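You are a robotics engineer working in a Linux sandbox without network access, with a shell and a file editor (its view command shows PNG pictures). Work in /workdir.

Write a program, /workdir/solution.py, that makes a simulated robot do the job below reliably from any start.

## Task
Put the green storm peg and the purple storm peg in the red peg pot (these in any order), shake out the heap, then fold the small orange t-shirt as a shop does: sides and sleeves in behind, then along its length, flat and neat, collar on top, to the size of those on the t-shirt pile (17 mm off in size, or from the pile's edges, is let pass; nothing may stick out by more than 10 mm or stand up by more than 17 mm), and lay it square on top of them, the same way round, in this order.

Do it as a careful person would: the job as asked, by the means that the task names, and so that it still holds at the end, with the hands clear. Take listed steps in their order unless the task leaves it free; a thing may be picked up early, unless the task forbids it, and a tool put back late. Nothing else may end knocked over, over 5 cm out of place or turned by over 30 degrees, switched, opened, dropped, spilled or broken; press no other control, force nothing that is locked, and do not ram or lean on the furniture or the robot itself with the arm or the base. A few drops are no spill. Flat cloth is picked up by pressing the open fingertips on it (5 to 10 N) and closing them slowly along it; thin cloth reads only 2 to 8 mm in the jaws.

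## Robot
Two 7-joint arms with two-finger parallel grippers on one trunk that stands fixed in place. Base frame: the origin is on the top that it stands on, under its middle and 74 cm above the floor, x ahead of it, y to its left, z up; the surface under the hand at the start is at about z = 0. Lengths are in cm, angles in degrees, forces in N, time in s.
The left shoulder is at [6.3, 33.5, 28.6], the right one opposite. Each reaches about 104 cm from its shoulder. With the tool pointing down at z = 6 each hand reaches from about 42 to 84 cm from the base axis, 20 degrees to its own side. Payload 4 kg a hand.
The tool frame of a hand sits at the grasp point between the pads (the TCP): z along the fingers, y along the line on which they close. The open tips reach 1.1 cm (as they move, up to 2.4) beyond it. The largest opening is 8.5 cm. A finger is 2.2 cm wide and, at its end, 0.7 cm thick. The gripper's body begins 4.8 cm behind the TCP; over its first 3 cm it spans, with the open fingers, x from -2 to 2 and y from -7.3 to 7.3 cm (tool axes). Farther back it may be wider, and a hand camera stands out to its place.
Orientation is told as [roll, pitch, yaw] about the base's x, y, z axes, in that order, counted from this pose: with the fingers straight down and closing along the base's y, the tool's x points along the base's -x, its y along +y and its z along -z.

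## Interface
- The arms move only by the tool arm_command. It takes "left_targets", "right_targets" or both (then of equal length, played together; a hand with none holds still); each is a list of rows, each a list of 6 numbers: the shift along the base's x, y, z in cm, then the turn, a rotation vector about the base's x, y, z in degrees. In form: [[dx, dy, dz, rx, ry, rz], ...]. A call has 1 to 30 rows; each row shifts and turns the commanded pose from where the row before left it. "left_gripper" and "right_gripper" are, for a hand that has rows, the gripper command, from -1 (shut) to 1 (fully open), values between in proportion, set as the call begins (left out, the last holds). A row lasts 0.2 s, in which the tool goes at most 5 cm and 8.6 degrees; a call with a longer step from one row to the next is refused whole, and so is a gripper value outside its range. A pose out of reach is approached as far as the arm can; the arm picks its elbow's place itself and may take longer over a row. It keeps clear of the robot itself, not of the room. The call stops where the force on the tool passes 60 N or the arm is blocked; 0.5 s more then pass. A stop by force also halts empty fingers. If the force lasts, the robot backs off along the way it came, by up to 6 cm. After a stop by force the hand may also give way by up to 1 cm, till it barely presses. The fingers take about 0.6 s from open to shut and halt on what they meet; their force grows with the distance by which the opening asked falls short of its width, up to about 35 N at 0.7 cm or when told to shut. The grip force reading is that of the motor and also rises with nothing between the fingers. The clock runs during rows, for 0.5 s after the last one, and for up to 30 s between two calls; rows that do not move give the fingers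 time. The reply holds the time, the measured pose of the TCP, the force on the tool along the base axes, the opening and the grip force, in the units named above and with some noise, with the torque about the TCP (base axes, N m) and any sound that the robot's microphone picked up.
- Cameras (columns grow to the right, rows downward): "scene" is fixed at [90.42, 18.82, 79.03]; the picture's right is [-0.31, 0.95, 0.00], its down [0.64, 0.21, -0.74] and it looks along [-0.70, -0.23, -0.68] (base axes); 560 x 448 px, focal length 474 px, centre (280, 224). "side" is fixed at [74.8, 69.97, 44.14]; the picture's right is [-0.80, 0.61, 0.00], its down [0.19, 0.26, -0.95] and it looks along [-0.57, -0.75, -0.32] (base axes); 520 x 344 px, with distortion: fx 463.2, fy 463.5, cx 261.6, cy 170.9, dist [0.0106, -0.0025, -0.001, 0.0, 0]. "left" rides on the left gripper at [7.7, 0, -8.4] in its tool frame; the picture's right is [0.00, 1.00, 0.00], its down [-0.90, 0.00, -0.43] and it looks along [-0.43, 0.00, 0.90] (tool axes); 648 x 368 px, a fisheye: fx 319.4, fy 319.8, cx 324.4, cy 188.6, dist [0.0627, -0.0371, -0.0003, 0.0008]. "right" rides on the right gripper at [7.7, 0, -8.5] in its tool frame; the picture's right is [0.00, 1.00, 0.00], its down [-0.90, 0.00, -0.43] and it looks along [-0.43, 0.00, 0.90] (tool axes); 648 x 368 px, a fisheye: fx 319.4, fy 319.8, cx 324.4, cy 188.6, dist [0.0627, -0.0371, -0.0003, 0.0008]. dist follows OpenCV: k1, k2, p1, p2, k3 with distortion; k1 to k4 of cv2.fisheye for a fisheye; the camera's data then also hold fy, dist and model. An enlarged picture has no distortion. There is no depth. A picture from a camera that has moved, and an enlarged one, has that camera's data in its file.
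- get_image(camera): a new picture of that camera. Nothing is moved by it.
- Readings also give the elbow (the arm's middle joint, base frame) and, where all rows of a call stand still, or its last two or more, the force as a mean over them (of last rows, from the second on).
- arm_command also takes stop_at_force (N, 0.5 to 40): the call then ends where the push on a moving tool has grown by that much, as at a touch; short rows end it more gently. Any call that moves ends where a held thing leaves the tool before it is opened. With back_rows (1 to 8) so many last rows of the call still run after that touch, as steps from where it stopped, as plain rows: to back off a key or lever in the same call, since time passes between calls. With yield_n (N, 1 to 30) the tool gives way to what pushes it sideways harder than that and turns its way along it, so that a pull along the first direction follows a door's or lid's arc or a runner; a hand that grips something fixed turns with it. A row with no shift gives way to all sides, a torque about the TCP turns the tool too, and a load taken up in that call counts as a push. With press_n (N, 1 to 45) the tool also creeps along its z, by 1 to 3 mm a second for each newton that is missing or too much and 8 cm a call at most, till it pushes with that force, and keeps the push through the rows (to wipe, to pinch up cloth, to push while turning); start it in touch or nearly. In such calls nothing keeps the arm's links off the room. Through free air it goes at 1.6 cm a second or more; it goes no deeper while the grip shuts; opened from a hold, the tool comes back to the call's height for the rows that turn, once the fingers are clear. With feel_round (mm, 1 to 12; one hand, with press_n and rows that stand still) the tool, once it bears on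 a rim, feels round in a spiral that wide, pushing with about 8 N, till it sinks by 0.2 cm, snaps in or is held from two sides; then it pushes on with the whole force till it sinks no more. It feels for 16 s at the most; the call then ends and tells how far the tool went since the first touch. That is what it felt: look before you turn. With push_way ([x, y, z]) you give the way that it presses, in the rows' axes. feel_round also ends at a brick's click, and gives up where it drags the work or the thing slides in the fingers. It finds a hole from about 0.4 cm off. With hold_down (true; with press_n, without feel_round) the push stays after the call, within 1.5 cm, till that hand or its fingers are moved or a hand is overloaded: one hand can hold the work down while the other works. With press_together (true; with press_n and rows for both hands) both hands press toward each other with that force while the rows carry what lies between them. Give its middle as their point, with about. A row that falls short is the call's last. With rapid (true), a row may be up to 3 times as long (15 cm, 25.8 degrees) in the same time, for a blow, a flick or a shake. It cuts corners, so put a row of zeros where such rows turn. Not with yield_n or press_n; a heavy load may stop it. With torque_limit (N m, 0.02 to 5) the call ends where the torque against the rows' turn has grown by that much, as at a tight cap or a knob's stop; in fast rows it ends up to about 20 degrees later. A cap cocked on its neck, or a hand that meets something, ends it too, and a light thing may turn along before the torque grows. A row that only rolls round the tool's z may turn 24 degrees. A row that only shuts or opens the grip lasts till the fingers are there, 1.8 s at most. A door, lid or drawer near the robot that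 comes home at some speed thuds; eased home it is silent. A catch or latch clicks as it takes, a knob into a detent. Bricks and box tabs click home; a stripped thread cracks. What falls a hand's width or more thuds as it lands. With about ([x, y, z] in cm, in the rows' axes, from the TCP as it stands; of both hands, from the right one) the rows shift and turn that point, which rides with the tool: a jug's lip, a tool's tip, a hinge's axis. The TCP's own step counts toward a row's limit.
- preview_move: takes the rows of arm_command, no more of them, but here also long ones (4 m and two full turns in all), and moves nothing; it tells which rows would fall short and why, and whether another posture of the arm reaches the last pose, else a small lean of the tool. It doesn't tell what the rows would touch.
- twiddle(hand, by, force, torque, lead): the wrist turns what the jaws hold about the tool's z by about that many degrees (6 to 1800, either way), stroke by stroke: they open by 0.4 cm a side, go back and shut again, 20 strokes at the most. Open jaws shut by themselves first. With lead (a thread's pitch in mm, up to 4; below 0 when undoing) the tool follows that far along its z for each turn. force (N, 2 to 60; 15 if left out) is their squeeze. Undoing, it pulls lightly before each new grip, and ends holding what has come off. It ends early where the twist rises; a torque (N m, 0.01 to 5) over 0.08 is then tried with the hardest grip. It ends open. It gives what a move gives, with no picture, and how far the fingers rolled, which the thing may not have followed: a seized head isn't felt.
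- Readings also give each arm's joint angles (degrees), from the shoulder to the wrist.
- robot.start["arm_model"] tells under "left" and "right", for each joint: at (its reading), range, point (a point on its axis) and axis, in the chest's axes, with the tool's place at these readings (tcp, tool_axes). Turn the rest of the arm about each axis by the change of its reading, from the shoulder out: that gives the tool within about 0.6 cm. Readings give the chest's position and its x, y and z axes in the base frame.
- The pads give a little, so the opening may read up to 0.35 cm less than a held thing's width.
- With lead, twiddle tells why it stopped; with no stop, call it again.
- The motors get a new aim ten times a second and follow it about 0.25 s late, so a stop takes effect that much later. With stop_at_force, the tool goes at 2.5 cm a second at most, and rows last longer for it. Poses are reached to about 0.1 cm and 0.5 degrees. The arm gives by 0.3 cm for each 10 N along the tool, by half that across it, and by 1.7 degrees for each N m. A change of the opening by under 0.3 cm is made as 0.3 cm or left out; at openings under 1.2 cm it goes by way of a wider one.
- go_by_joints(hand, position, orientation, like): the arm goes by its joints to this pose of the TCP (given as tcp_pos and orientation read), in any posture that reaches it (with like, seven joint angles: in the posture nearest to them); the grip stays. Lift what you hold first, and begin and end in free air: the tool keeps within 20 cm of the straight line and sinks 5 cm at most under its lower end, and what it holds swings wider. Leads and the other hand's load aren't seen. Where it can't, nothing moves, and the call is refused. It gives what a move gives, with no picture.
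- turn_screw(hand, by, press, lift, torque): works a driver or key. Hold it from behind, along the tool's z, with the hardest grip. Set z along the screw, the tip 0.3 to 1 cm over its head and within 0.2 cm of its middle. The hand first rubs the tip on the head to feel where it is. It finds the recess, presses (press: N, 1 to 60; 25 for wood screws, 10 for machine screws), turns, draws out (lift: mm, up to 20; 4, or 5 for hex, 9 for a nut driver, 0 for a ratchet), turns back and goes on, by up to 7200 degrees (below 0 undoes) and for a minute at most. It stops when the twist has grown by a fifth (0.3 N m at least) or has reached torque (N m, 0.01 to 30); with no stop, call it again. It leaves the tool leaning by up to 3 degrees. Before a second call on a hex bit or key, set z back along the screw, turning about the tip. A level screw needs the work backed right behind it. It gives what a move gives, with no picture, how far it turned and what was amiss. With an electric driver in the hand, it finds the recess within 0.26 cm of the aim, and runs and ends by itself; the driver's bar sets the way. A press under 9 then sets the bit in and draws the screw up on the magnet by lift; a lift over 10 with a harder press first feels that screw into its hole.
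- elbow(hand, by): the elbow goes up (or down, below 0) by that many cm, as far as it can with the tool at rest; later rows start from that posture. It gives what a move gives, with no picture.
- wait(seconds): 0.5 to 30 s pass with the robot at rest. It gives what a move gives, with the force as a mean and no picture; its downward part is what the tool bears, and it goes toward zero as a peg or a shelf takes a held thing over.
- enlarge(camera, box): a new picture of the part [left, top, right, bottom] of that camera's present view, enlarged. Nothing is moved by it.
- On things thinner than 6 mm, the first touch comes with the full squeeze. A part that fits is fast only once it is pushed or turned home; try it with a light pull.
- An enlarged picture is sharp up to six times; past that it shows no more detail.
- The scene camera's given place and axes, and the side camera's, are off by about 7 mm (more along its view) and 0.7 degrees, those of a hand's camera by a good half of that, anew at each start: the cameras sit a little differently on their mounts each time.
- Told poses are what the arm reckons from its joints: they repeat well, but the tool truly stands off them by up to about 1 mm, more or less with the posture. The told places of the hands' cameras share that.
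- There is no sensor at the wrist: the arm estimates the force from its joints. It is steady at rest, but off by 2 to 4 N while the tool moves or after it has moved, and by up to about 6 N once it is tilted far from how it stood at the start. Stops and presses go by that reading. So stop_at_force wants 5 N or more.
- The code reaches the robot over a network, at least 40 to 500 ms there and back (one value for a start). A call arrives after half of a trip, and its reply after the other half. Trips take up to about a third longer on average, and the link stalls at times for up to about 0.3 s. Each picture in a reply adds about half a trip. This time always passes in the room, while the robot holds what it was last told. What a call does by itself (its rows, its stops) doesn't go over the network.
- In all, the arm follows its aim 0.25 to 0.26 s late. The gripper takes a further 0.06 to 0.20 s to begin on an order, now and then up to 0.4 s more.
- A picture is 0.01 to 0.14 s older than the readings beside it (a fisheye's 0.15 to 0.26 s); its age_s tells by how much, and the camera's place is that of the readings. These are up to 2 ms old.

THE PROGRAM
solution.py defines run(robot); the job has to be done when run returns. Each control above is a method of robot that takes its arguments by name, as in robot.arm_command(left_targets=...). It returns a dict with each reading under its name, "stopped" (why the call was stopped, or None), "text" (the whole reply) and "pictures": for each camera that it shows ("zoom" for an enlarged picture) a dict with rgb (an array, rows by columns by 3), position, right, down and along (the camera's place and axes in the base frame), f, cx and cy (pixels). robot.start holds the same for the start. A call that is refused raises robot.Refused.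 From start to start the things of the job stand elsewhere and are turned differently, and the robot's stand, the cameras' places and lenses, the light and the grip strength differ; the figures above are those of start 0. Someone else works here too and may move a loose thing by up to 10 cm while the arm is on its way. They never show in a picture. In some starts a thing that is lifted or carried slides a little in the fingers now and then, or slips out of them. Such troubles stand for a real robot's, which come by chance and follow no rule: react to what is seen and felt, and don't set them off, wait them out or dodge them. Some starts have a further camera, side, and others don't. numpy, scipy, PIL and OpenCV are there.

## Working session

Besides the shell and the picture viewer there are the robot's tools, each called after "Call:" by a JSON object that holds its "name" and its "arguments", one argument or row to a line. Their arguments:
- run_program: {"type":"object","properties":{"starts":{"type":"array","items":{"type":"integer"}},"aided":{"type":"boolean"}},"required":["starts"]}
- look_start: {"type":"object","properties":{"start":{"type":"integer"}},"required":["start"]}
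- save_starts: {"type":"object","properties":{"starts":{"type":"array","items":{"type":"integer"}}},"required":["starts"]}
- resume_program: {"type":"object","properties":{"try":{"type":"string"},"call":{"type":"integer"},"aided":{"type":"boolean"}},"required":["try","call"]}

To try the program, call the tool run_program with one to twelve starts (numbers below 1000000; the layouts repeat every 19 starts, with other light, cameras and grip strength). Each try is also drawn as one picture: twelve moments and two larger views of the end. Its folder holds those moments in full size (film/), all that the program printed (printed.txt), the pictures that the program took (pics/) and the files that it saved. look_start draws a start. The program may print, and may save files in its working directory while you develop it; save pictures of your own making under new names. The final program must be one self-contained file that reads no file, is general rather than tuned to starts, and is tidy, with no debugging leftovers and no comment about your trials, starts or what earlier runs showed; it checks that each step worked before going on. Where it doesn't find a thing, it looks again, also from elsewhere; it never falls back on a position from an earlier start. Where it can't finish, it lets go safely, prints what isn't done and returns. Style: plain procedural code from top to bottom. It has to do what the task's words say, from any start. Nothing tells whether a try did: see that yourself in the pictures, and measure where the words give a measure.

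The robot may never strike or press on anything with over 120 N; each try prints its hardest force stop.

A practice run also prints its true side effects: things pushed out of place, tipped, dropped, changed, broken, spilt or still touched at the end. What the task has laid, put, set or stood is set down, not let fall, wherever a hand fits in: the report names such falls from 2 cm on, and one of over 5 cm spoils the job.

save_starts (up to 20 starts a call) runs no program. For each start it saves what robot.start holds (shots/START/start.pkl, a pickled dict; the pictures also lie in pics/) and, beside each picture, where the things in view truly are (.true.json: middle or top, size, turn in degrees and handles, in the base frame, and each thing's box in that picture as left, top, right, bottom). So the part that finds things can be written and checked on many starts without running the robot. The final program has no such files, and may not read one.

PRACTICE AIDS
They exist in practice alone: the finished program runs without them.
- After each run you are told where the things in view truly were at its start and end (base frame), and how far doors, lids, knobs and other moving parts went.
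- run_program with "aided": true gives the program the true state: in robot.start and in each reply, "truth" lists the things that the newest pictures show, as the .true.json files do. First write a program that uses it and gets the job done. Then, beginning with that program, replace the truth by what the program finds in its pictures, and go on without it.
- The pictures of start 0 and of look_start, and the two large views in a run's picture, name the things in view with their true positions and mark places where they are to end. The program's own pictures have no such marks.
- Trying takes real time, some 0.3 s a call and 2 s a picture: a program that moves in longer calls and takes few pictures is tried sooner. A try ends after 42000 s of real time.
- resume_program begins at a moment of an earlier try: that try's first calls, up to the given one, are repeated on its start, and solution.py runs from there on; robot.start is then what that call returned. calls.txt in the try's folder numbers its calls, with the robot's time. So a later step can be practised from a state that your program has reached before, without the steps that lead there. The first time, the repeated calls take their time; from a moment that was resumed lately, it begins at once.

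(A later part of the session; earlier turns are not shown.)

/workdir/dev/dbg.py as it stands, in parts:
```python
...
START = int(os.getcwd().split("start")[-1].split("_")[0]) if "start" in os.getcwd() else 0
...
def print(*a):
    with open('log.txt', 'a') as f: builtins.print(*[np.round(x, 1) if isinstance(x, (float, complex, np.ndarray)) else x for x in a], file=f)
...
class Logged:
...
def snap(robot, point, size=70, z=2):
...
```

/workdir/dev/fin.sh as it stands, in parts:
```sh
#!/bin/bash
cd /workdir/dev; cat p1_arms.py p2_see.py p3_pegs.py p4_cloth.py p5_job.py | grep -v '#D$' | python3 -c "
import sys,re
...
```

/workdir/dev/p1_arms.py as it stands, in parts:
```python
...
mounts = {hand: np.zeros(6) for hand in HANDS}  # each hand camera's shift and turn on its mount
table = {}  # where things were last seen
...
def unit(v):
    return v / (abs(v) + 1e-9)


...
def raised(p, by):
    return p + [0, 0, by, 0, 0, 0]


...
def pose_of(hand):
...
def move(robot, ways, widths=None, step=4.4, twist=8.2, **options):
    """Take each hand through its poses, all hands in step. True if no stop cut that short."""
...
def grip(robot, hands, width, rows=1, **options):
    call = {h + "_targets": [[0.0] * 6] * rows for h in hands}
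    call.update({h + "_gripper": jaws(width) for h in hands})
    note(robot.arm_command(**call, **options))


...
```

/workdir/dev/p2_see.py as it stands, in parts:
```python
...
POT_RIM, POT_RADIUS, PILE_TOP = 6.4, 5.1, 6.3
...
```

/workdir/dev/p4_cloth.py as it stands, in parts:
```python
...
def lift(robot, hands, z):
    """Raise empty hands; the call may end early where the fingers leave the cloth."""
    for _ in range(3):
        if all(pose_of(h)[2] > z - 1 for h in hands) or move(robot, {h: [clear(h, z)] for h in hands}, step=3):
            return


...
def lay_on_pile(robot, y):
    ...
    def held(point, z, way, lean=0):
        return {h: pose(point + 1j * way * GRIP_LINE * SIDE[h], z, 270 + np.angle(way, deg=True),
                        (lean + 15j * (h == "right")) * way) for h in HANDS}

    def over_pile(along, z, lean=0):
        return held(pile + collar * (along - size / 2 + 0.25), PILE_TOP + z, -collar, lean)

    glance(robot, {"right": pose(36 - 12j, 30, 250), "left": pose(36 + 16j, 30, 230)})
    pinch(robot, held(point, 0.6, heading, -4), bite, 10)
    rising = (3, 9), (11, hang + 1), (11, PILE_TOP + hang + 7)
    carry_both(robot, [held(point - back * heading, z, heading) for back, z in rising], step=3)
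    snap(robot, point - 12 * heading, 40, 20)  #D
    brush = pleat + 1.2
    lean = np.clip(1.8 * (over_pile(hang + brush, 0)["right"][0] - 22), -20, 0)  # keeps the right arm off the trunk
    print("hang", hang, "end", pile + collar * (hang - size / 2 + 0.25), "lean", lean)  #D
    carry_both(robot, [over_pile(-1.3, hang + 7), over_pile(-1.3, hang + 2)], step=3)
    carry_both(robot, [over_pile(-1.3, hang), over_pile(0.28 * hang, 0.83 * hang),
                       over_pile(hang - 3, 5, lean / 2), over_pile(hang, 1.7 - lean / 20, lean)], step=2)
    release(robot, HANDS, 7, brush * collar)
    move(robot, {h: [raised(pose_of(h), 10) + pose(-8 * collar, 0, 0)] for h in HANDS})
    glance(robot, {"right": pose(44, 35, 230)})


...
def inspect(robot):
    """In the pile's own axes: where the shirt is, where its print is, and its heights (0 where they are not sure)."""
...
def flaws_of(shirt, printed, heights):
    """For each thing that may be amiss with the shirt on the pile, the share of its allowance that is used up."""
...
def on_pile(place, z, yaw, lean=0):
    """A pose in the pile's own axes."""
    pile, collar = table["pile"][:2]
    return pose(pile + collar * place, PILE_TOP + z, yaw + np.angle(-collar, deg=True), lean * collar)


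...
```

```bash
cd /workdir/dev; mkdir -p old/r025; cp p?_*.py var.py dbg.py old/r025/
python3 - <<'E'
s=open('p4_cloth.py').read()
s=s.replace('''        return held(pile + collar * (along - size / 2 + 0.25), PILE_TOP + z, -collar, lean)
''','''        return held(fold + collar * along, PILE_TOP + z, -collar, lean)
''')
s=s.replace('''    brush = pleat + 1.2
    lean = np.clip(1.8 * (over_pile(hang + brush, 0)["right"][0] - 22), -20, 0)  # keeps the right arm off the trunk
    print("hang", hang, "end", pile + collar * (hang - size / 2 + 0.25), "lean", lean)  #D
''','''    brush, fold = pleat + 1.2, pile + collar * (0.75 - length / 2)
    lean = np.clip(1.8 * (over_pile(hang + brush, 0)["right"][0] - 21.5), -20, 0)  # keeps the right arm off the trunk
    fold += collar * lean / V["comp"]  # leaning fingers brush the shirt a little farther along
    print("hang", hang, "end", fold + collar * hang, "lean", lean)  #D
''')
s=s.replace('1.7 - lean / 20, lean','1.7 - lean / V["up"], lean')
open('p4_cloth.py','w').write(s)
E
cat > var.py <<'E'
VARIANTS = [dict(comp=14, up=20), dict(comp=20, up=10)]
V = VARIANTS[START // 19 % len(VARIANTS)]
PATIENCE = 430
_run, _fold_sides, _neaten = run, fold_sides, neaten
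def fold_sides(*a):
    global PATIENCE
    print("STATE", repr(table), repr({h: m.round(3).tolist() for h, m in mounts.items()}))
    PATIENCE = 1
    return _fold_sides(*a)
def slide(robot, by, mode):
    start = 5 * unit(by).real + 2j * unit(by).imag
    p, q = [on_pile(at, 0.7, 180) for at in (start, start + by)]
    move(robot, {"left": [raised(p, 7), raised(p, 7), p]}, {"left": 7}, step=[4.4, 4.4, 2])
    if mode:
        grip(robot, ["left"], 7, 4, press_n=mode)
        move(robot, {"left": [pose_of("left") + q - p]}, step=0.5, press_n=mode)
    else:
        move(robot, {"left": [q]}, step=0.5)
    lift(robot, ["left"], PILE_TOP + 8)
def neaten(robot):
    flaws = _neaten(robot)
    snap(robot, table["pile"][0], 40, 5)
    modes = (0, 5) if START // 38 % 2 else (5, 0)
    for by, mode in zip((-1.5, 1.5, -1j, 1j), modes[:1] + modes[1:] * 2 + modes[:1]):
        print("SLIDE", by, mode)
        slide(robot, by + 0j, mode)
        flaws_of(*inspect(robot))
        snap(robot, table["pile"][0], 40, 5)
    return flaws
def run(robot):
    print(V)
    _run(Logged(robot))
E
./mk.sh p1_arms.py p2_see.py p3_pegs.py p4_cloth.py p5_job.py dbg.py var.py; python3 names.py ../solution.py
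python3 -c "
print([19*k+l for l,ks in ((13,(52,53,54,55)),(17,(52,53,55)),(3,(53,54)),(2,(52,54,55))) for k in ks])"; sed -n 1,40p replay.py
```

```text
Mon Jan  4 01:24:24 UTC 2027
unused {'traceback', 'peek', 'RUN'}
unused local fold_sides {'PATIENCE'}
[1001, 1020, 1039, 1058, 1005, 1024, 1062, 1010, 1029, 990, 1028, 1047]
"""replay.py FILE RUN : feed a run's pictures to a solution on the kinematic stand-in; returns its calls"""
from fake import Fake
import sys,re,glob,os,json,importlib.util,numpy as np,cv2
def load(f):
    c=json.load(open(f[:-4]+'.json')); c={k:(np.array(v) if isinstance(v,list) and k!='dist' else v) for k,v in c.items()}
    c['rgb']=cv2.imread(f)[...,::-1].copy(); return c
def calls(file,run):
    d='/workdir/runs/'+run
    fs=sorted(f for f in glob.glob(d+'/pics/*.png') if not os.path.basename(f).startswith('000'))
    ls=[l for l in open(d+'/log.txt') if re.match(r'\d+ \S*\s(left|right|scene|side)\b',l)]
    it=iter([f for l,f in zip(ls,fs) if ' scene' not in l[:90] and 'lay_on_pile/close_ups' not in l])
    sp=importlib.util.spec_from_file_location('s',file); S=importlib.util.module_from_spec(sp); sp.loader.exec_module(S)
    out=[]
    class R(Fake):
        def arm_command(s,**k):
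            out.append(k); r=Fake.arm_command(s,**k)
            for h in s.w:
                if abs(s.w[h]-1)<.01: r[h+'_grip_width']=1.7
            return r
        def enlarge(s,camera,box): return {'pictures':{'zoom':load(next(it))}}
    try: S.run(R(6,lambda c:load(next(it))))
    except StopIteration: print('out of pictures')
    return out
if __name__=='__main__':
    for run in sys.argv[3:]:
        a,b=calls(sys.argv[1],run),calls(sys.argv[2],run)
        print(run,len(a),len(b),max(np.abs(np.array(x[k],float)-np.array(y[k],float)).max() for x,y in zip(a,b) for k in x))
```

Call:
{"name": "run_program", "arguments": {
  "starts": [1001,1020,1039,1058,1005,1024,1062,1010,1029,990,1028,1047],
  "aided": true
}}

```text
start 1001: the program ran to its end; ended at 570 s after 250 calls; force stops 0; side effects: none; picture: runs/026_start1001/film.png
truly, at the start (base frame, cm): green storm peg middle [39.4, -27.9, 1.2], turned -99.0 degrees; red peg pot middle [23.6, -23.6, 3.4], turned 165.0 degrees; purple storm peg middle [33.6, -26.3, 1.2], turned -113.0 degrees; small orange t-shirt middle [31.8, 1.4, 3.0], its own corners (two of the hem, then the upper outer ends) [[31.0, 8.5, 0.2], [31.6, 3.0, 0.1], [21.6, -2.2, 0.1], [39.3, 7.4, 0.1]], the middle of its top edge [29.1, -7.2, 0.4], 20% lying open; peg tray middle [30.2, -25.4, 0.6], turned 75.0 degrees
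truly, at the end (base frame, cm): green storm peg middle [23.6, -23.6, 1.6], turned -152.0 degrees; red peg pot middle [23.8, -23.5, 3.4], turned 165.0 degrees; purple storm peg middle [23.6, -23.5, 3.2], turned -150.0 degrees; small orange t-shirt middle [29.5, 49.8, 7.3], its own corners (two of the hem, then the upper outer ends) [[21.7, 50.0, 7.2], [24.6, 53.9, 7.3], [25.4, 48.3, 7.1], [28.7, 54.3, 7.7]], the middle of its top edge [18.2, 53.6, 6.4], 29% lying open; folded yellow t-shirt middle [28.3, 50.5, 5.2], turned 71.0 degrees; folded green t-shirt middle [28.8, 50.2, 3.1], turned 72.0 degrees; folded blue t-shirt middle [28.2, 51.1, 1.0], turned 69.0 degrees

start 1020: the program ran to its end; ended at 527 s after 250 calls; force stops 0; side effects: none; picture: runs/026_start1020/film.png
truly, at the start (base frame, cm): green storm peg middle [39.4, -27.9, 1.2], turned -99.0 degrees; red peg pot middle [23.6, -23.6, 3.4], turned 165.0 degrees; purple storm peg middle [33.6, -26.3, 1.2], turned -113.0 degrees; small orange t-shirt middle [31.8, 1.4, 3.0], its own corners (two of the hem, then the upper outer ends) [[31.0, 8.5, 0.2], [31.6, 3.0, 0.1], [21.6, -2.2, 0.1], [39.3, 7.4, 0.1]], the middle of its top edge [29.1, -7.2, 0.4], 20% lying open; peg tray middle [30.2, -25.4, 0.6], turned 75.0 degrees
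truly, at the end (base frame, cm): green storm peg middle [23.6, -23.6, 1.6], turned -153.0 degrees; red peg pot middle [23.7, -23.6, 3.4], turned 165.0 degrees; purple storm peg middle [24.0, -23.5, 3.2], turned -154.0 degrees; small orange t-shirt middle [29.0, 49.9, 7.3], its own corners (two of the hem, then the upper outer ends) [[20.6, 51.2, 7.3], [22.3, 55.9, 7.2], [25.7, 49.2, 7.1], [27.9, 51.0, 7.3]], the middle of its top edge [18.7, 53.9, 6.5], 29% lying open; folded yellow t-shirt middle [28.3, 50.5, 5.2], turned 71.0 degrees; folded green t-shirt middle [28.8, 50.2, 3.1], turned 72.0 degrees; folded blue t-shirt middle [28.2, 51.1, 1.0], turned 69.0 degrees

start 1039: the program ran to its end; ended at 643 s after 270 calls; force stops 0; side effects: none; picture: runs/026_start1039/film.png
truly, at the start (base frame, cm): green storm peg middle [39.4, -27.9, 1.2], turned -99.0 degrees; red peg pot middle [23.6, -23.6, 3.4], turned 165.0 degrees; purple storm peg middle [33.6, -26.3, 1.2], turned -113.0 degrees; small orange t-shirt middle [31.8, 1.4, 3.0], its own corners (two of the hem, then the upper outer ends) [[31.0, 8.5, 0.2], [31.6, 3.0, 0.1], [21.6, -2.2, 0.1], [39.3, 7.4, 0.1]], the middle of its top edge [29.1, -7.2, 0.4], 20% lying open; peg tray middle [30.2, -25.4, 0.6], turned 75.0 degrees
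truly, at the end (base frame, cm): green storm peg middle [23.5, -23.7, 1.6], turned -153.0 degrees; red peg pot middle [23.7, -23.5, 3.4], turned 165.0 degrees; purple storm peg middle [23.6, -23.4, 3.2], turned -149.0 degrees; small orange t-shirt middle [29.4, 50.1, 7.3], its own corners (two of the hem, then the upper outer ends) [[22.4, 49.9, 7.2], [23.5, 55.0, 7.2], [25.2, 47.3, 7.1], [27.8, 51.5, 7.1]], the middle of its top edge [18.0, 54.6, 6.4], 31% lying open; folded yellow t-shirt middle [28.3, 50.6, 5.2], turned 71.0 degrees; folded green t-shirt middle [28.8, 50.2, 3.1], turned 72.0 degrees; folded blue t-shirt middle [28.2, 51.1, 1.0], turned 69.0 degrees

start 1058: the program ran to its end; ended at 525 s after 252 calls; force stops 0; side effects: none; picture: runs/026_start1058/film.png
truly, at the start (base frame, cm): green storm peg middle [39.4, -27.9, 1.2], turned -99.0 degrees; red peg pot middle [23.6, -23.6, 3.4], turned 165.0 degrees; purple storm peg middle [33.6, -26.3, 1.2], turned -113.0 degrees; small orange t-shirt middle [31.8, 1.4, 3.0], its own corners (two of the hem, then the upper outer ends) [[31.0, 8.5, 0.2], [31.6, 3.0, 0.1], [21.6, -2.2, 0.1], [39.3, 7.4, 0.1]], the middle of its top edge [29.1, -7.2, 0.4], 20% lying open; peg tray middle [30.2, -25.4, 0.6], turned 75.0 degrees
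truly, at the end (base frame, cm): green storm peg middle [23.3, -23.8, 1.6], turned -153.0 degrees; red peg pot middle [23.7, -23.5, 3.4], turned 165.0 degrees; purple storm peg middle [23.6, -23.6, 3.2], turned -154.0 degrees; small orange t-shirt middle [29.0, 50.3, 7.3], its own corners (two of the hem, then the upper outer ends) [[20.3, 50.7, 7.2], [21.3, 55.4, 7.2], [26.2, 50.2, 6.7], [27.9, 54.0, 7.5]], the middle of its top edge [18.4, 52.9, 6.4], 28% lying open; folded yellow t-shirt middle [28.3, 50.5, 5.2], turned 71.0 degrees; folded green t-shirt middle [28.8, 50.2, 3.1], turned 72.0 degrees; folded blue t-shirt middle [28.2, 51.1, 1.0], turned 69.0 degrees

start 1005: the program ran to its end; ended at 751 s after 386 calls; force stops 0; side effects: none; picture: runs/026_start1005/film.png
truly, at the start (base frame, cm): green storm peg middle [40.3, -25.3, 1.2], turned -76.0 degrees; red peg pot middle [24.2, -27.6, 3.4], turned -172.0 degrees; purple storm peg middle [34.4, -26.1, 1.2], turned -90.0 degrees; small orange t-shirt middle [31.8, 1.4, 3.0], its own corners (two of the hem, then the upper outer ends) [[31.0, 8.5, 0.2], [31.6, 3.0, 0.1], [21.6, -2.2, 0.1], [39.3, 7.4, 0.1]], the middle of its top edge [29.1, -7.2, 0.4], 20% lying open; peg tray middle [30.9, -26.6, 0.6], turned 98.0 degrees
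truly, at the end (base frame, cm): green storm peg middle [24.1, -27.6, 1.6], turned 18.0 degrees; red peg pot middle [24.3, -27.5, 3.4], turned -171.0 degrees; purple storm peg middle [24.2, -27.4, 3.2], turned -162.0 degrees; small orange t-shirt middle [30.5, 46.8, 7.3], its own corners (two of the hem, then the upper outer ends) [[21.5, 45.3, 7.1], [20.1, 50.8, 7.3], [29.9, 47.3, 6.7], [30.9, 47.6, 7.7]], the middle of its top edge [20.8, 46.9, 6.9], 27% lying open; folded yellow t-shirt middle [28.6, 47.4, 5.2], turned 83.0 degrees; folded green t-shirt middle [29.2, 47.2, 3.1], turned 85.0 degrees; folded blue t-shirt middle [28.2, 48.6, 1.0], turned 82.0 degrees

start 1024: the program ran to its end; ended at 516 s after 269 calls; force stops 0; side effects: none; picture: runs/026_start1024/film.png
truly, at the start (base frame, cm): green storm peg middle [40.3, -25.3, 1.2], turned -76.0 degrees; red peg pot middle [24.2, -27.6, 3.4], turned -172.0 degrees; purple storm peg middle [34.4, -26.1, 1.2], turned -90.0 degrees; small orange t-shirt middle [31.8, 1.4, 3.0], its own corners (two of the hem, then the upper outer ends) [[31.0, 8.5, 0.2], [31.6, 3.0, 0.1], [21.6, -2.2, 0.1], [39.3, 7.4, 0.1]], the middle of its top edge [29.1, -7.2, 0.4], 20% lying open; peg tray middle [30.9, -26.6, 0.6], turned 98.0 degrees; folded yellow t-shirt middle [28.6, 47.4, 5.2], turned 83.0 degrees; folded green t-shirt middle [29.2, 47.2, 3.1], turned 85.0 degrees; folded blue t-shirt middle [28.2, 48.6, 1.0], turned 82.0 degrees
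truly, at the end (base frame, cm): green storm peg middle [24.7, -27.5, 1.6], turned 19.0 degrees; red peg pot middle [24.5, -27.5, 3.4], turned -169.0 degrees; purple storm peg middle [24.8, -27.3, 3.2], turned -161.0 degrees; small orange t-shirt middle [30.4, 46.6, 7.4], its own corners (two of the hem, then the upper outer ends) [[22.5, 45.2, 7.1], [23.1, 50.2, 7.1], [27.8, 43.7, 7.2], [29.1, 46.9, 7.1]], the middle of its top edge [19.0, 47.4, 6.4], 28% lying open; folded yellow t-shirt middle [28.6, 47.4, 5.2], turned 83.0 degrees; folded green t-shirt middle [29.2, 47.2, 3.1], turned 85.0 degrees; folded blue t-shirt middle [28.2, 48.6, 1.0], turned 82.0 degrees

start 1062: the program ran to its end; ended at 490 s after 260 calls; force stops 0; side effects: none; picture: runs/026_start1062/film.png
truly, at the start (base frame, cm): green storm peg middle [40.3, -25.3, 1.2], turned -76.0 degrees; red peg pot middle [24.2, -27.6, 3.4], turned -172.0 degrees; purple storm peg middle [34.4, -26.1, 1.2], turned -90.0 degrees; small orange t-shirt middle [31.8, 1.4, 3.0], its own corners (two of the hem, then the upper outer ends) [[31.0, 8.5, 0.2], [31.6, 3.0, 0.1], [21.6, -2.2, 0.1], [39.3, 7.4, 0.1]], the middle of its top edge [29.1, -7.2, 0.4], 20% lying open; peg tray middle [30.9, -26.6, 0.6], turned 98.0 degrees
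truly, at the end (base frame, cm): green storm peg middle [24.4, -27.4, 1.6], turned -160.0 degrees; red peg pot middle [24.3, -27.4, 3.4], turned -168.0 degrees; purple storm peg middle [24.3, -27.2, 3.2], turned -162.0 degrees; small orange t-shirt middle [29.6, 47.3, 7.3], its own corners (two of the hem, then the upper outer ends) [[21.2, 45.3, 7.1], [21.7, 49.9, 7.2], [28.8, 48.5, 6.8], [28.3, 47.5, 7.4]], the middle of its top edge [18.4, 47.6, 6.4], 28% lying open; folded yellow t-shirt middle [28.5, 47.5, 5.2], turned 84.0 degrees; folded green t-shirt middle [29.1, 47.2, 3.1], turned 85.0 degrees; folded blue t-shirt middle [28.2, 48.6, 1.0], turned 82.0 degrees

start 1010: the program ran to its end; ended at 522 s after 254 calls; force stops 0; side effects: none; picture: runs/026_start1010/film.png
truly, at the start (base frame, cm): green storm peg middle [41.9, -29.6, 1.2], turned -98.0 degrees; red peg pot middle [26.1, -25.6, 3.4], turned 166.0 degrees; purple storm peg middle [36.1, -28.1, 1.2], turned -112.0 degrees; small orange t-shirt middle [29.2, 3.1, 3.0], its own corners (two of the hem, then the upper outer ends) [[30.0, -3.9, 0.2], [29.4, 1.6, 0.1], [39.4, 6.8, 0.1], [21.7, -2.8, 0.1]], the middle of its top edge [31.9, 11.8, 0.4], 20% lying open; peg tray middle [32.7, -27.3, 0.6], turned 76.0 degrees
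truly, at the end (base frame, cm): green storm peg middle [26.5, -25.9, 1.6], turned -160.0 degrees; red peg pot middle [26.1, -25.6, 3.4], turned 166.0 degrees; purple storm peg middle [26.5, -25.6, 3.2], turned -161.0 degrees; small orange t-shirt middle [28.9, 48.2, 7.3], its own corners (two of the hem, then the upper outer ends) [[21.4, 45.8, 7.1], [20.0, 51.5, 7.2], [26.0, 44.2, 7.1], [27.3, 50.1, 7.1]], the middle of its top edge [17.4, 48.9, 6.4], 28% lying open; folded yellow t-shirt middle [28.0, 48.9, 5.2], turned 91.0 degrees; folded green t-shirt middle [28.5, 48.3, 3.1], turned 93.0 degrees; folded blue t-shirt middle [27.0, 48.5, 1.0], turned 92.0 degrees

start 1029: the program ran to its end; ended at 922 s after 402 calls; force stops 0; side effects: none; picture: runs/026_start1029/film.png
truly, at the start (base frame, cm): green storm peg middle [41.9, -29.6, 1.2], turned -98.0 degrees; red peg pot middle [26.1, -25.6, 3.4], turned 166.0 degrees; purple storm peg middle [36.1, -28.1, 1.2], turned -112.0 degrees; small orange t-shirt middle [29.2, 3.1, 3.0], its own corners (two of the hem, then the upper outer ends) [[30.0, -3.9, 0.2], [29.4, 1.6, 0.1], [39.4, 6.8, 0.1], [21.7, -2.8, 0.1]], the middle of its top edge [31.9, 11.8, 0.4], 20% lying open; peg tray middle [32.7, -27.3, 0.6], turned 76.0 degrees; folded yellow t-shirt middle [27.8, 48.0, 5.2], turned 93.0 degrees
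truly, at the end (base frame, cm): green storm peg middle [26.3, -25.4, 1.6], turned -159.0 degrees; red peg pot middle [26.1, -25.4, 3.4], turned 166.0 degrees; purple storm peg middle [26.1, -25.3, 3.2], turned -161.0 degrees; small orange t-shirt middle [29.6, 49.0, 7.3], its own corners (two of the hem, then the upper outer ends) [[22.1, 47.1, 7.1], [21.9, 51.8, 7.1], [26.5, 45.7, 7.1], [26.4, 50.6, 7.2]], the middle of its top edge [18.0, 48.3, 6.4], 29% lying open; folded yellow t-shirt middle [28.0, 49.1, 5.2], turned 91.0 degrees; folded green t-shirt middle [28.5, 48.4, 3.1], turned 93.0 degrees; folded blue t-shirt middle [27.0, 48.5, 1.0], turned 91.0 degrees

start 990: the program ran to its end; ended at 522 s after 257 calls; force stops 0; side effects: none; picture: runs/026_start990/film.png
truly, at the start (base frame, cm): green storm peg middle [39.1, -28.3, 1.2], turned -96.0 degrees; red peg pot middle [23.2, -25.0, 3.4], turned 168.0 degrees; purple storm peg middle [33.2, -27.1, 1.2], turned -110.0 degrees; small orange t-shirt middle [29.2, 3.1, 3.0], its own corners (two of the hem, then the upper outer ends) [[30.0, -3.9, 0.2], [29.4, 1.6, 0.1], [39.4, 6.8, 0.1], [21.7, -2.8, 0.1]], the middle of its top edge [31.9, 11.8, 0.4], 20% lying open; peg tray middle [29.8, -26.4, 0.6], turned 78.0 degrees
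truly, at the end (base frame, cm): green storm peg middle [23.1, -25.1, 1.6], turned -154.0 degrees; red peg pot middle [23.3, -24.9, 3.4], turned 170.0 degrees; purple storm peg middle [23.2, -24.9, 3.2], turned -156.0 degrees; small orange t-shirt middle [35.1, 49.2, 7.3], its own corners (two of the hem, then the upper outer ends) [[27.1, 49.4, 7.1], [28.5, 54.6, 7.2], [32.3, 48.2, 7.2], [33.4, 52.2, 7.3]], the middle of its top edge [23.9, 50.8, 6.4], 29% lying open; folded yellow t-shirt middle [35.3, 49.3, 5.2], turned 69.0 degrees; folded green t-shirt middle [35.8, 49.0, 3.1], turned 70.0 degrees; folded blue t-shirt middle [35.2, 49.8, 1.0], turned 68.0 degrees

start 1028: the program ran to its end; ended at 544 s after 251 calls; force stops 0; side effects: none; picture: runs/026_start1028/film.png
truly, at the start (base frame, cm): green storm peg middle [39.1, -28.3, 1.2], turned -96.0 degrees; red peg pot middle [23.2, -25.0, 3.4], turned 168.0 degrees; purple storm peg middle [33.3, -27.1, 1.2], turned -110.0 degrees; small orange t-shirt middle [29.2, 3.2, 3.0], its own corners (two of the hem, then the upper outer ends) [[30.0, -3.9, 0.2], [29.4, 1.6, 0.1], [39.4, 6.8, 0.1], [21.7, -2.8, 0.1]], the middle of its top edge [31.9, 11.8, 0.4], 20% lying open; peg tray middle [29.8, -26.4, 0.6], turned 78.0 degrees
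truly, at the end (base frame, cm): green storm peg middle [23.8, -24.6, 1.6], turned -153.0 degrees; red peg pot middle [23.4, -24.8, 3.4], turned 172.0 degrees; purple storm peg middle [23.6, -24.9, 3.2], turned -155.0 degrees; small orange t-shirt middle [36.3, 48.8, 7.3], its own corners (two of the hem, then the upper outer ends) [[27.8, 50.0, 7.3], [29.3, 53.6, 7.3], [32.1, 45.8, 7.2], [35.9, 51.6, 7.8]], the middle of its top edge [26.5, 52.6, 6.4], 28% lying open; folded yellow t-shirt middle [35.3, 49.4, 5.2], turned 69.0 degrees; folded green t-shirt middle [35.7, 49.0, 3.1], turned 70.0 degrees; folded blue t-shirt middle [35.1, 49.8, 1.0], turned 68.0 degrees

start 1047: the program ran to its end; ended at 493 s after 253 calls; force stops 0; side effects: none; picture: runs/026_start1047/film.png
truly, at the start (base frame, cm): green storm peg middle [39.1, -28.3, 1.2], turned -96.0 degrees; red peg pot middle [23.2, -25.0, 3.4], turned 168.0 degrees; purple storm peg middle [33.2, -27.1, 1.2], turned -110.0 degrees; small orange t-shirt middle [29.2, 3.1, 3.0], its own corners (two of the hem, then the upper outer ends) [[30.0, -3.9, 0.2], [29.4, 1.6, 0.1], [39.4, 6.8, 0.1], [21.7, -2.8, 0.1]], the middle of its top edge [31.9, 11.8, 0.4], 20% lying open; peg tray middle [29.8, -26.4, 0.6], turned 78.0 degrees
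truly, at the end (base frame, cm): green storm peg middle [23.0, -25.0, 1.6], turned -153.0 degrees; red peg pot middle [23.4, -24.7, 3.4], turned 172.0 degrees; purple storm peg middle [23.5, -24.7, 3.2], turned -156.0 degrees; small orange t-shirt middle [36.5, 48.9, 7.3], its own corners (two of the hem, then the upper outer ends) [[28.1, 48.5, 7.1], [30.0, 52.9, 7.2], [33.2, 47.0, 7.1], [36.1, 51.3, 7.4]], the middle of its top edge [26.1, 52.4, 6.4], 29% lying open; folded yellow t-shirt middle [35.3, 49.3, 5.2], turned 69.0 degrees; folded green t-shirt middle [35.8, 49.0, 3.1], turned 70.0 degrees; folded blue t-shirt middle [35.2, 49.8, 1.0], turned 68.0 degrees
```

```bash
cd /workdir/dev; cat > l4.py <<'E'
import re,glob,sys,numpy as np
for d in sorted(glob.glob(f'/workdir/runs/{sys.argv[1]}_start*')):
    L=open(d+'/log.txt').read().split('\n'); print(d[14:],L[0])
    for l in L:
        if l.startswith(('folded','hang','SLIDE','Trying','STROKE','RESULT')): print('  ',l[:130])
        if l.startswith('JUDGE'): print('      ',re.search(r'beyond \[(.*?)\]',l)[0],re.search(r'skew (\S+)',l)[0],re.search(r'bulges.*?fold \S+',l)[0],re.search(r'top \S+ \S+',l)[0],l.split()[-1])
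        if 'neaten/snap' in l: print('          ',(re.search(r'pile \[.*?\] \S+',l) or [''])[0])
        if 'lay_on_pile' in l and 'stopped' in l: print('   ',l[:200])
E
python3 l4.py 026
```

```text
026_start1001 {'comp': 14, 'up': 20}
   folded (40.2+0.1j) -0.6 25.3 19.6 pile (28.4+50.3j) 160.9 23.2 19.0
   hang 15.3 end (26.3+51.1j) lean -15.9
       beyond [-0.4 -0.2  0.4 -0.2] skew -1.4 bulges [0.2 0.3] ledges [0. 0.] fold 0.4 top 3.6 2.3 (-5.2+0.9j)
       beyond [-0.2  0.1  0.3  0.1] skew -1.3 bulges [0.2 0.2] ledges [0. 0.] fold 0.4 top 2.5 2.1 (-4.9+0.6j)
           pile [28.3, 50.5, 5.2] 71.0
   SLIDE -1.5 5
       beyond [-0.5  0.6  0.4 -0. ] skew -1.6 bulges [0.4 0.1] ledges [0. 0.] fold 0.6 top 2.7 2.2 (-5.8+0.6j)
           pile [28.4, 50.5, 5.2] 71.0
   SLIDE 1.5 0
       beyond [-0.2  0.5  0.4  0.1] skew -1.4 bulges [0.3 0.2] ledges [0. 0.] fold 0.5 top 2.6 2.0 (-5.5+0.6j)
           pile [28.4, 50.5, 5.2] 71.0
   SLIDE (-0-1j) 0
       beyond [-0.2  0.5  0.3  0.2] skew -1.7 bulges [0.2 0.1] ledges [0. 0.] fold 0.5 top 2.6 2.0 (-5.4+0.5j)
           pile [28.4, 50.5, 5.2] 71.0
   SLIDE 1j 5
       beyond [-0.2  0.3  0.4  0.1] skew -1.3 bulges [0.1 0.2] ledges [0. 0.] fold 0.4 top 2.6 2.0 (-5.3+0.8j)
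           pile [28.3, 50.5, 5.2] 71.0
   RESULT {" pile's size": 0.22, ' on the pile': 0.19, 't sticks out': 0.19, 'rt stands up': 0.24, 'd is crooked': 0.3, 's not on top
026_start1005 {'comp': 14, 'up': 20}
   Trying again: the shirt's neck does not show
   folded (41.6+0.5j) -0.8 23.3 19.6 pile (28.7+47.3j) 172.7 22.8 18.7
   hang 14.1 end (26.4+47.6j) lean -12.0
       beyond [-1.5  0.   1.3  0.5] skew 5.5 bulges [0.1 0.1] ledges [0. 0.] fold 0.6 top 3.6 2.0 (-7.3+0.6j)
       beyond [-1.6  0.3  1.2  0.6] skew 5.0 bulges [0.2 0.1] ledges [0. 0.] fold 0.8 top 2.9 1.8 (-7.3+0.5j)
       beyond [-1.6  0.1  0.8  0.6] skew 5.7 bulges [0.2 0.1] ledges [0. 0.] fold 0.9 top 5.4 1.8 (-7.1+0.1j)
       beyond [-1.6  0.3  1.   0.7] skew 4.9 bulges [0.1 0.1] ledges [0. 0.] fold 0.6 top 2.7 1.8 (-7.3+0.4j)
           pile [28.6, 47.5, 5.2] 83.0
   SLIDE -1.5 5
       beyond [-2.1  0.6  1.   0.6] skew 5.3 bulges [0.2 0.1] ledges [0. 0.] fold 0.7 top 2.8 2.0 (-8.1+0.3j)
           pile [28.6, 47.4, 5.2] 83.0
   SLIDE 1.5 0
       beyond [-2.   0.6  1.1  0.6] skew 5.5 bulges [0.2 0.1] ledges [0. 0.] fold 0.7 top 2.9 2.0 (-8+0.3j)
           pile [28.6, 47.4, 5.2] 83.0
   SLIDE (-0-1j) 0
       beyond [-2.   0.6  0.8  0.7] skew 4.7 bulges [0.2 0.1] ledges [0. 0.] fold 0.6 top 2.9 2.0 (-7.9+0.2j)
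           pile [28.6, 47.4, 5.2] 83.0
   SLIDE 1j 5
       beyond [-1.8  0.6  1.2  0.6] skew 5.9 bulges [0.2 0.2] ledges [0. 0.] fold 0.7 top 2.8 1.8 (-7.8+0.5j)
           pile [28.6, 47.4, 5.2] 83.0
   RESULT {" pile's size": 1.03, ' on the pile': 0.94, 't sticks out': 0.11, 'rt stands up': 0.53, 'd is crooked': 0.43, 's not on to
026_start1010 {'comp': 20, 'up': 10}
   folded (40.5-1j) -2.6 25.0 19.3 pile (28.1+48.6j) 179.8 22.7 19.0
   hang 14.9 end (25.7+48.7j) lean -13.2
    184 lay_on_pile/release/release/move t 372.1 real 3944 stopped in row 16 (left hand): the arm was blocked (arm near the other arm); the commanded pose is now the measured one  L[14.9,55.7,14.2,269.9,-
       beyond [-0.2 -0.   0.4 -0. ] skew -0.8 bulges [0.4 0.4] ledges [0. 0.] fold 0.8 top 3.5 2.2 (-5.8+0j)
       beyond [-0.4 -0.   0.5  0.1] skew -0.5 bulges [0.4 0.4] ledges [0. 0.] fold 0.7 top 2.6 1.9 (-5.6+0.1j)
           pile [28.0, 48.9, 5.2] 91.0
   SLIDE -1.5 5
       beyond [-0.6  0.2  0.5 -0.2] skew -0.9 bulges [0.4 0.3] ledges [0. 0.] fold 0.7 top 2.8 2.0 (-6.3+0j)
           pile [28.0, 48.9, 5.2] 91.0
   SLIDE 1.5 0
       beyond [-0.1  0.2  0.5  0.2] skew -1.4 bulges [0.3 0.3] ledges [0. 0.] fold 0.7 top 3.0 2.0 (-5.7+0.1j)
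           pile [28.0, 48.9, 5.2] 91.0
   SLIDE (-0-1j) 0
       beyond [-0.1  0.1  0.5  0.3] skew -1.6 bulges [0.3 0.4] ledges [0. 0.] fold 0.7 top 2.9 2.0 (-5.7-0j)
           pile [28.0, 48.9, 5.2] 91.0
   SLIDE 1j 5
       beyond [-0.1  0.1  0.5 -0. ] skew -1.0 bulges [0.2 0.4] ledges [0. 0.] fold 0.7 top 2.7 2.1 (-5.6+0.3j)
           pile [28.0, 48.9, 5.2] 91.0
   RESULT {" pile's size": 0.33, ' on the pile': 0.28, 't sticks out': 0.43, 'rt stands up': 0.41, 'd is crooked': 0.44, 's not on to
026_start1020 {'comp': 20, 'up': 10}
   folded (40.9-1.7j) -3.6 24.5 19.4 pile (28.5+50.2j) 160.2 22.8 18.8
   hang 14.5 end (26.3+51j) lean -15.1
       beyond [ 0.1 -0.7  0.6 -0. ] skew 0.0 bulges [0.5 0.4] ledges [0. 0.] fold 0.5 top 3.1 2.2 (-5.2+1.1j)
       beyond [ 0.2 -0.6  0.3  0.2] skew -0.2 bulges [0.2 0.1] ledges [0. 0.] fold 0.5 top 2.8 2.1 (-5+0.8j)
           pile [28.3, 50.5, 5.2] 71.0
   SLIDE -1.5 5
       beyond [-0.5 -0.2  0.4  0.3] skew -0.6 bulges [0.4 0.2] ledges [0. 0.] fold 0.6 top 2.8 2.1 (-6+0.8j)
           pile [28.3, 50.5, 5.2] 71.0
   SLIDE 1.5 0
       beyond [ 0.1 -0.3  0.3  0.5] skew -0.9 bulges [0.2 0.2] ledges [0. 0.] fold 0.6 top 3.1 2.3 (-5.4+0.8j)
           pile [28.3, 50.5, 5.2] 71.0
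   SLIDE (-0-1j) 0
       beyond [ 0.  -0.3  0.3  0.6] skew -1.2 bulges [0.2 0.1] ledges [0. 0.] fold 0.6 top 2.9 2.2 (-5.4+0.7j)
           pile [28.3, 50.5, 5.2] 71.0
   SLIDE 1j 5
       beyond [ 0.1 -0.3  0.4  0.4] skew -0.8 bulges [0.1 0.2] ledges [0. 0.] fold 0.6 top 3.0 2.2 (-5.4+0.9j)
           pile [28.3, 50.5, 5.2] 71.0
   RESULT {" pile's size": 0.28, ' on the pile': 0.35, 't sticks out': 0.23, 'rt stands up': 0.41, 'd is crooked': 0.32, 's not on to
026_start1024 {'comp': 20, 'up': 10}
   folded (40.7+0.5j) 0.0 25.3 18.8 pile (28.8+47.2j) 173.3 23.1 19.0
   hang 15.1 end (26.2+47.5j) lean -13.5
    199 lay_on_pile/release/release/move t 372.8 real 3580 stopped in row 16 (left hand): the arm was blocked (arm near the other arm); the commanded pose is now the measured one  L[16.3,55.7,15.9,263.3,-
       beyond [-0.8  0.5  0.1 -0.4] skew 1.4 bulges [0.2 0.3] ledges [0. 0.] fold 1.3 top 3.8 2.4 (-6+0.9j)
       beyond [-0.9  0.6  0.2 -0.4] skew 1.4 bulges [0.2 0.4] ledges [0. 0.] fold 1.1 top 2.7 2.0 (-6+0.9j)
           pile [28.6, 47.4, 5.2] 83.0
   SLIDE -1.5 5
       beyond [-1.4  0.8  0.1 -0.3] skew 1.0 bulges [0.1 0.4] ledges [0. 0.] fold 1.1 top 2.8 2.2 (-6.7+0.9j)
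           pile [28.7, 47.4, 5.2] 83.0
   SLIDE 1.5 0
       beyond [-1.   0.8  0.2 -0.3] skew 0.9 bulges [0.1 0.4] ledges [0. 0.] fold 1.0 top 3.0 2.3 (-6.3+0.9j)
           pile [28.6, 47.4, 5.2] 83.0
   SLIDE (-0-1j) 0
       beyond [-1.   0.8  0.2 -0.3] skew 0.9 bulges [0.1 0.3] ledges [0. 0.] fold 1.0 top 2.8 2.1 (-6.3+0.8j)
           pile [28.7, 47.4, 5.2] 83.0
   SLIDE 1j 5
       beyond [-1.1  0.7  0.5 -0.3] skew 1.2 bulges [0.2 0.5] ledges [0. 0.] fold 1.0 top 3.0 2.3 (-6.1+1.2j)
           pile [28.6, 47.4, 5.2] 83.0
   RESULT {" pile's size": 0.14, ' on the pile': 0.51, 't sticks out': 0.36, 'rt stands up': 0.41, 'd is crooked': 0.74, 's not on to
026_start1028 {'comp': 14, 'up': 20}
   folded (40.9+0.3j) -0.4 24.4 19.1 pile (35.4+49.1j) 159.0 23.0 18.9
   hang 14.6 end (32.6+50.1j) lean -2.7
       beyond [-2.  -0.3  0.5 -0.5] skew -1.6 bulges [0.3 0.3] ledges [0. 0.] fold 0.3 top 4.1 2.4 (-5.5+0.7j)
       beyond [-0.6  0.2  0.3 -0.3] skew -2.3 bulges [0.1 0.1] ledges [0. 0.] fold 0.4 top 2.7 2.0 (-5.5+0.5j)
           pile [35.3, 49.4, 5.2] 69.0
   SLIDE -1.5 0
       beyond [-0.8  0.3  0.3 -0.3] skew -2.1 bulges [0.2 0.2] ledges [0. 0.] fold 0.5 top 2.6 2.0 (-5.9+0.5j)
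           pile [35.3, 49.4, 5.2] 69.0
   SLIDE 1.5 5
       beyond [-0.2 -0.2  0.3 -0.2] skew -2.5 bulges [0.1 0.2] ledges [0. 0.] fold 0.4 top 2.8 2.1 (-5+0.4j)
           pile [35.3, 49.4, 5.2] 69.0
   SLIDE (-0-1j) 5
       beyond [-0.3 -0.2  0.2  0. ] skew -2.7 bulges [0.1 0.1] ledges [0. 0.] fold 0.4 top 2.7 2.0 (-5+0.2j)
           pile [35.3, 49.4, 5.2] 69.0
   SLIDE 1j 0
       beyond [-0.2 -0.2  0.3  0. ] skew -2.4 bulges [0.1 0.2] ledges [0. 0.] fold 0.4 top 2.7 2.0 (-5+0.3j)
           pile [35.3, 49.4, 5.2] 69.0
   RESULT {" pile's size": 0.22, ' on the pile': 0.35, 't sticks out': 0.15, 'rt stands up': 0.41, 'd is crooked': 0.3, 's not on top
026_start1029 {'comp': 14, 'up': 20}
   folded (41+1.2j) 3.3 24.6 19.3 pile (28.1+49.1j) -178.7 22.7 18.8
   hang 14.7 end (25.9+49.1j) lean -12.8
       beyond [-0.7  0.4  0.2  0.2] skew 0.7 bulges [0.1 0.4] ledges [0. 0.] fold 0.7 top 3.2 2.4 (-5.7+0.8j)
       beyond [-0.8  0.7  0.3  0.3] skew 1.3 bulges [0.2 0.1] ledges [0. 0.] fold 0.5 top 2.7 2.1 (-5.7+0.8j)
           pile [28.0, 49.1, 5.2] 91.0
   SLIDE -1.5 0
       beyond [-0.9  0.8  0.3  0.3] skew 1.5 bulges [0.2 0.2] ledges [0. 0.] fold 0.6 top 2.7 2.1 (-6.2+0.8j)
           pile [28.0, 49.1, 5.2] 91.0
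   SLIDE 1.5 5
       beyond [-0.2  0.5  0.4  0.3] skew 1.4 bulges [0.1 0.1] ledges [0. 0.] fold 0.5 top 2.6 2.0 (-5.4+0.8j)
           pile [28.0, 49.1, 5.2] 91.0
   SLIDE (-0-1j) 5
       beyond [-0.2  0.5  0.2  0.4] skew 0.9 bulges [0.2 0.1] ledges [0. 0.] fold 0.5 top 2.5 1.9 (-5.4+0.6j)
           pile [28.0, 49.1, 5.2] 91.0
   SLIDE 1j 0
       beyond [-0.3  0.5  0.4  0.3] skew 1.4 bulges [0.2 0.1] ledges [0. 0.] fold 0.5 top 2.6 2.0 (-5.4+0.8j)
           pile [28.0, 49.1, 5.2] 91.0
   RESULT {" pile's size": 0.33, ' on the pile': 0.45, 't sticks out': 0.17, 'rt stands up': 0.35, 'd is crooked': 0.35, 's not on to
026_start1039 {'comp': 14, 'up': 20}
   folded (40.7-1j) -0.9 25.3 19.7 pile (28.5+50.4j) 161.0 22.9 18.7
   hang 15.4 end (26.2+51.2j) lean -16.0
       beyond [ 0.1 -0.2  0.6  0.2] skew -1.7 bulges [0.2 0.6] ledges [0. 0.] fold 0.4 top 3.5 2.5 (-4.1+0.7j)
       beyond [-0.   0.4  0.4  0.4] skew -0.4 bulges [0.2 0.4] ledges [0. 0.] fold 0.3 top 2.8 2.0 (-4.4+0.5j)
           pile [28.4, 50.5, 5.2] 71.0
   SLIDE -1.5 0
       beyond [-0.   0.4  0.4  0.4] skew -0.5 bulges [0.1 0.5] ledges [0. 0.] fold 0.4 top 2.7 1.9 (-4.6+0.4j)
           pile [28.4, 50.5, 5.2] 71.0
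   SLIDE 1.5 5
       beyond [0.1 0.1 0.4 0.4] skew -0.5 bulges [0.1 0.5] ledges [0. 0.] fold 0.3 top 2.8 2.1 (-3.7+0.3j)
           pile [28.3, 50.5, 5.2] 71.0
   SLIDE (-0-1j) 5
       beyond [-0.   0.1  0.3  0.5] skew -0.6 bulges [0.2 0.4] ledges [0. 0.] fold 0.2 top 2.8 1.9 (-3.8+0j)
           pile [28.4, 50.6, 5.2] 71.0
   SLIDE 1j 0
       beyond [-0.   0.1  0.3  0.5] skew -0.4 bulges [0.1 0.5] ledges [0. 0.] fold 0.3 top 2.6 1.8 (-3.8+0.3j)
           pile [28.3, 50.6, 5.2] 71.0
   RESULT {" pile's size": 0.5, ' on the pile': 0.25, 't sticks out': 0.41, 'rt stands up': 0.47, 'd is crooked': 0.22, 's not on top
026_start1047 {'comp': 20, 'up': 10}
   folded (40.5+0.9j) 1.9 24.7 19.4 pile (35.5+49.4j) 159.6 23.0 18.8
   hang 14.9 end (32.6+50.5j) lean -2.9
       beyond [-0.6  0.2  0.1  0.4] skew 2.8 bulges [0.6 0.2] ledges [0. 0.] fold 1.1 top 7.4 2.3 (-5.8+0.5j)
       beyond [-0.7  0.4 -0.1  0.5] skew 2.7 bulges [0.5 0.1] ledges [0. 0.] fold 1.0 top 2.6 1.9 (-5.6+0.3j)
           pile [35.3, 49.3, 5.2] 69.0
   SLIDE -1.5 0
       beyond [-0.8  0.5 -0.1  0.5] skew 2.8 bulges [0.6 0.1] ledges [0. 0.] fold 0.9 top 2.5 1.9 (-5.8+0.3j)
           pile [35.3, 49.3, 5.2] 69.0
   SLIDE 1.5 5
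       beyond [-0.2  0.2 -0.   0.6] skew 2.1 bulges [0.3 0.1] ledges [0. 0.] fold 0.9 top 2.5 2.0 (-5+0.3j)
           pile [35.3, 49.3, 5.2] 69.0
   SLIDE (-0-1j) 5
       beyond [-0.3  0.1 -0.1  0.6] skew 1.3 bulges [0.4 0.1] ledges [0. 0.] fold 0.9 top 2.6 1.9 (-4.9-0.1j)
           pile [35.3, 49.3, 5.2] 69.0
   SLIDE 1j 0
       beyond [-0.5  0.2 -0.   0.5] skew 1.8 bulges [0.3 0.1] ledges [0. 0.] fold 0.9 top 2.8 2.1 (-4.9+0.3j)
           pile [35.3, 49.3, 5.2] 69.0
   RESULT {" pile's size": 0.22, ' on the pile': 0.41, 't sticks out': 0.53, 'rt stands up': 0.41, 'd is crooked': 0.64, 's not on to
026_start1058 {'comp': 20, 'up': 10}
   folded (41.5+0.6j) -1.7 24.1 20.0 pile (28.4+50.4j) 161.2 23.0 18.8
   hang 14.9 end (25.7+51.3j) lean -15.0
       beyond [-0.8 -0.6  1.   0.6] skew 4.4 bulges [0.4 0.1] ledges [0. 0.] fold 0.8 top 3.3 2.2 (-6.3+1j)
       beyond [-0.7 -0.5  1.   0.6] skew 4.2 bulges [0.2 0.1] ledges [0. 0.] fold 0.8 top 2.8 2.1 (-6.1+0.9j)
           pile [28.3, 50.5, 5.2] 71.0
   SLIDE -1.5 0
       beyond [-0.8 -0.4  1.1  0.6] skew 4.5 bulges [0.2 0.2] ledges [0. 0.] fold 0.9 top 2.8 2.1 (-6.5+1j)
           pile [28.3, 50.5, 5.2] 71.0
   SLIDE 1.5 5
       beyond [-0.2 -0.5  1.1  0.5] skew 4.7 bulges [0.3 0.1] ledges [0. 0.] fold 0.8 top 2.8 2.0 (-6+0.9j)
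           pile [28.3, 50.5, 5.2] 71.0
   SLIDE (-0-1j) 5
       beyond [-0.2 -0.5  0.9  0.7] skew 4.4 bulges [0.4 0.2] ledges [0. 0.] fold 0.8 top 2.9 2.1 (-5.9+0.7j)
           pile [28.3, 50.5, 5.2] 71.0
   SLIDE 1j 0
       beyond [-0.3 -0.5  1.   0.7] skew 4.6 bulges [0.3 0.1] ledges [0. 0.] fold 0.7 top 2.9 2.2 (-5.9+0.8j)
           pile [28.3, 50.5, 5.2] 71.0
   RESULT {" pile's size": 0.96, ' on the pile': 0.6, 't sticks out': 0.21, 'rt stands up': 0.41, 'd is crooked': 0.56, 's not on top
026_start1062 {'comp': 20, 'up': 10}
   folded (40.7-1.7j) -4.1 24.8 19.4 pile (28.9+47j) 173.4 23.0 19.0
   hang 14.8 end (26.4+47.2j) lean -13.2
    195 lay_on_pile/release/release/move t 364.4 real 3680 stopped in row 16 (left hand): the arm was blocked (arm near the other arm); the commanded pose is now the measured one  L[16.4,55.5,15,263.8,-12
       beyond [-0.7 -0.3 -0.2  0.5] skew 4.1 bulges [0.4 0.1] ledges [0. 0.] fold 0.3 top 2.9 2.3 (-5.7+0.7j)
       beyond [-1.  -0.2 -0.2  0.6] skew 3.5 bulges [0.1 0.3] ledges [0. 0.] fold 0.5 top 2.8 2.2 (-5.6+0.5j)
           pile [28.6, 47.4, 5.2] 83.0
   SLIDE -1.5 0
       beyond [-1.1 -0.1 -0.2  0.6] skew 3.2 bulges [0.2 0.2] ledges [0. 0.] fold 0.5 top 3.0 2.4 (-5.9+0.3j)
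           pile [28.6, 47.4, 5.2] 83.0
   SLIDE 1.5 5
       beyond [ 0.  -0.3 -0.2  0.6] skew 3.2 bulges [0.1 0.1] ledges [0. 0.] fold 0.3 top 2.9 2.4 (-5.2+0.3j)
           pile [28.5, 47.4, 5.2] 83.0
   SLIDE (-0-1j) 5
       beyond [-0.2 -0.3 -0.4  0.7] skew 2.3 bulges [0.2 0.3] ledges [0. 0.] fold 0.3 top 2.9 2.2 (-5.2+0j)
           pile [28.5, 47.5, 5.2] 84.0
   SLIDE 1j 0
       beyond [-0.3 -0.3 -0.2  0.6] skew 3.2 bulges [0.2 0.2] ledges [0. 0.] fold 0.3 top 2.6 2.1 (-5.1+0.4j)
           pile [28.5, 47.5, 5.2] 84.0
   RESULT {" pile's size": 0.7, ' on the pile': 0.58, 't sticks out': 0.26, 'rt stands up': 0.35, 'd is crooked': 0.34, 's not on top
026_start990 {'comp': 14, 'up': 20}
   folded (40.9+1.1j) 0.0 24.4 19.2 pile (35.5+49.3j) 158.9 22.9 18.9
   hang 14.6 end (32.7+50.3j) lean -2.5
       beyond [ 0.9 -2.   0.8  0.4] skew 5.2 bulges [0.7 0.1] ledges [0. 0.] fold 0.4 top 3.8 2.4 (-3.3+0.6j)
       beyond [ 0.9 -1.4  1.   0.4] skew 5.3 bulges [0.6 0.2] ledges [0. 0.] fold 0.4 top 2.5 2.0 (-3.3+0.7j)
           pile [35.3, 49.3, 5.2] 69.0
   SLIDE -1.5 5
       beyond [ 0.9 -0.9  1.   0.4] skew 5.4 bulges [0.4 0.2] ledges [0. 0.] fold 0.5 top 2.8 2.2 (-4.2+0.8j)
           pile [35.3, 49.3, 5.2] 69.0
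   SLIDE 1.5 0
       beyond [ 0.7 -1.1  1.   0.4] skew 5.1 bulges [0.3 0.2] ledges [0. 0.] fold 0.5 top 2.6 2.1 (-3.6+0.9j)
           pile [35.3, 49.3, 5.2] 69.0
   SLIDE (-0-1j) 0
       beyond [ 0.8 -1.1  1.   0.5] skew 4.9 bulges [0.3 0.2] ledges [0. 0.] fold 0.5 top 2.8 2.1 (-3.6+0.6j)
           pile [35.3, 49.3, 5.2] 69.0
   SLIDE 1j 5
       beyond [ 0.8 -1.1  1.1  0.4] skew 5.9 bulges [0.5 0.2] ledges [0. 0.] fold 0.4 top 2.7 2.0 (-3.6+1.2j)
           pile [35.3, 49.3, 5.2] 69.0
   RESULT {" pile's size": 0.79, ' on the pile': 0.81, 't sticks out': 0.56, 'rt stands up': 0.29, 'd is crooked': 0.29, 's not on to
```

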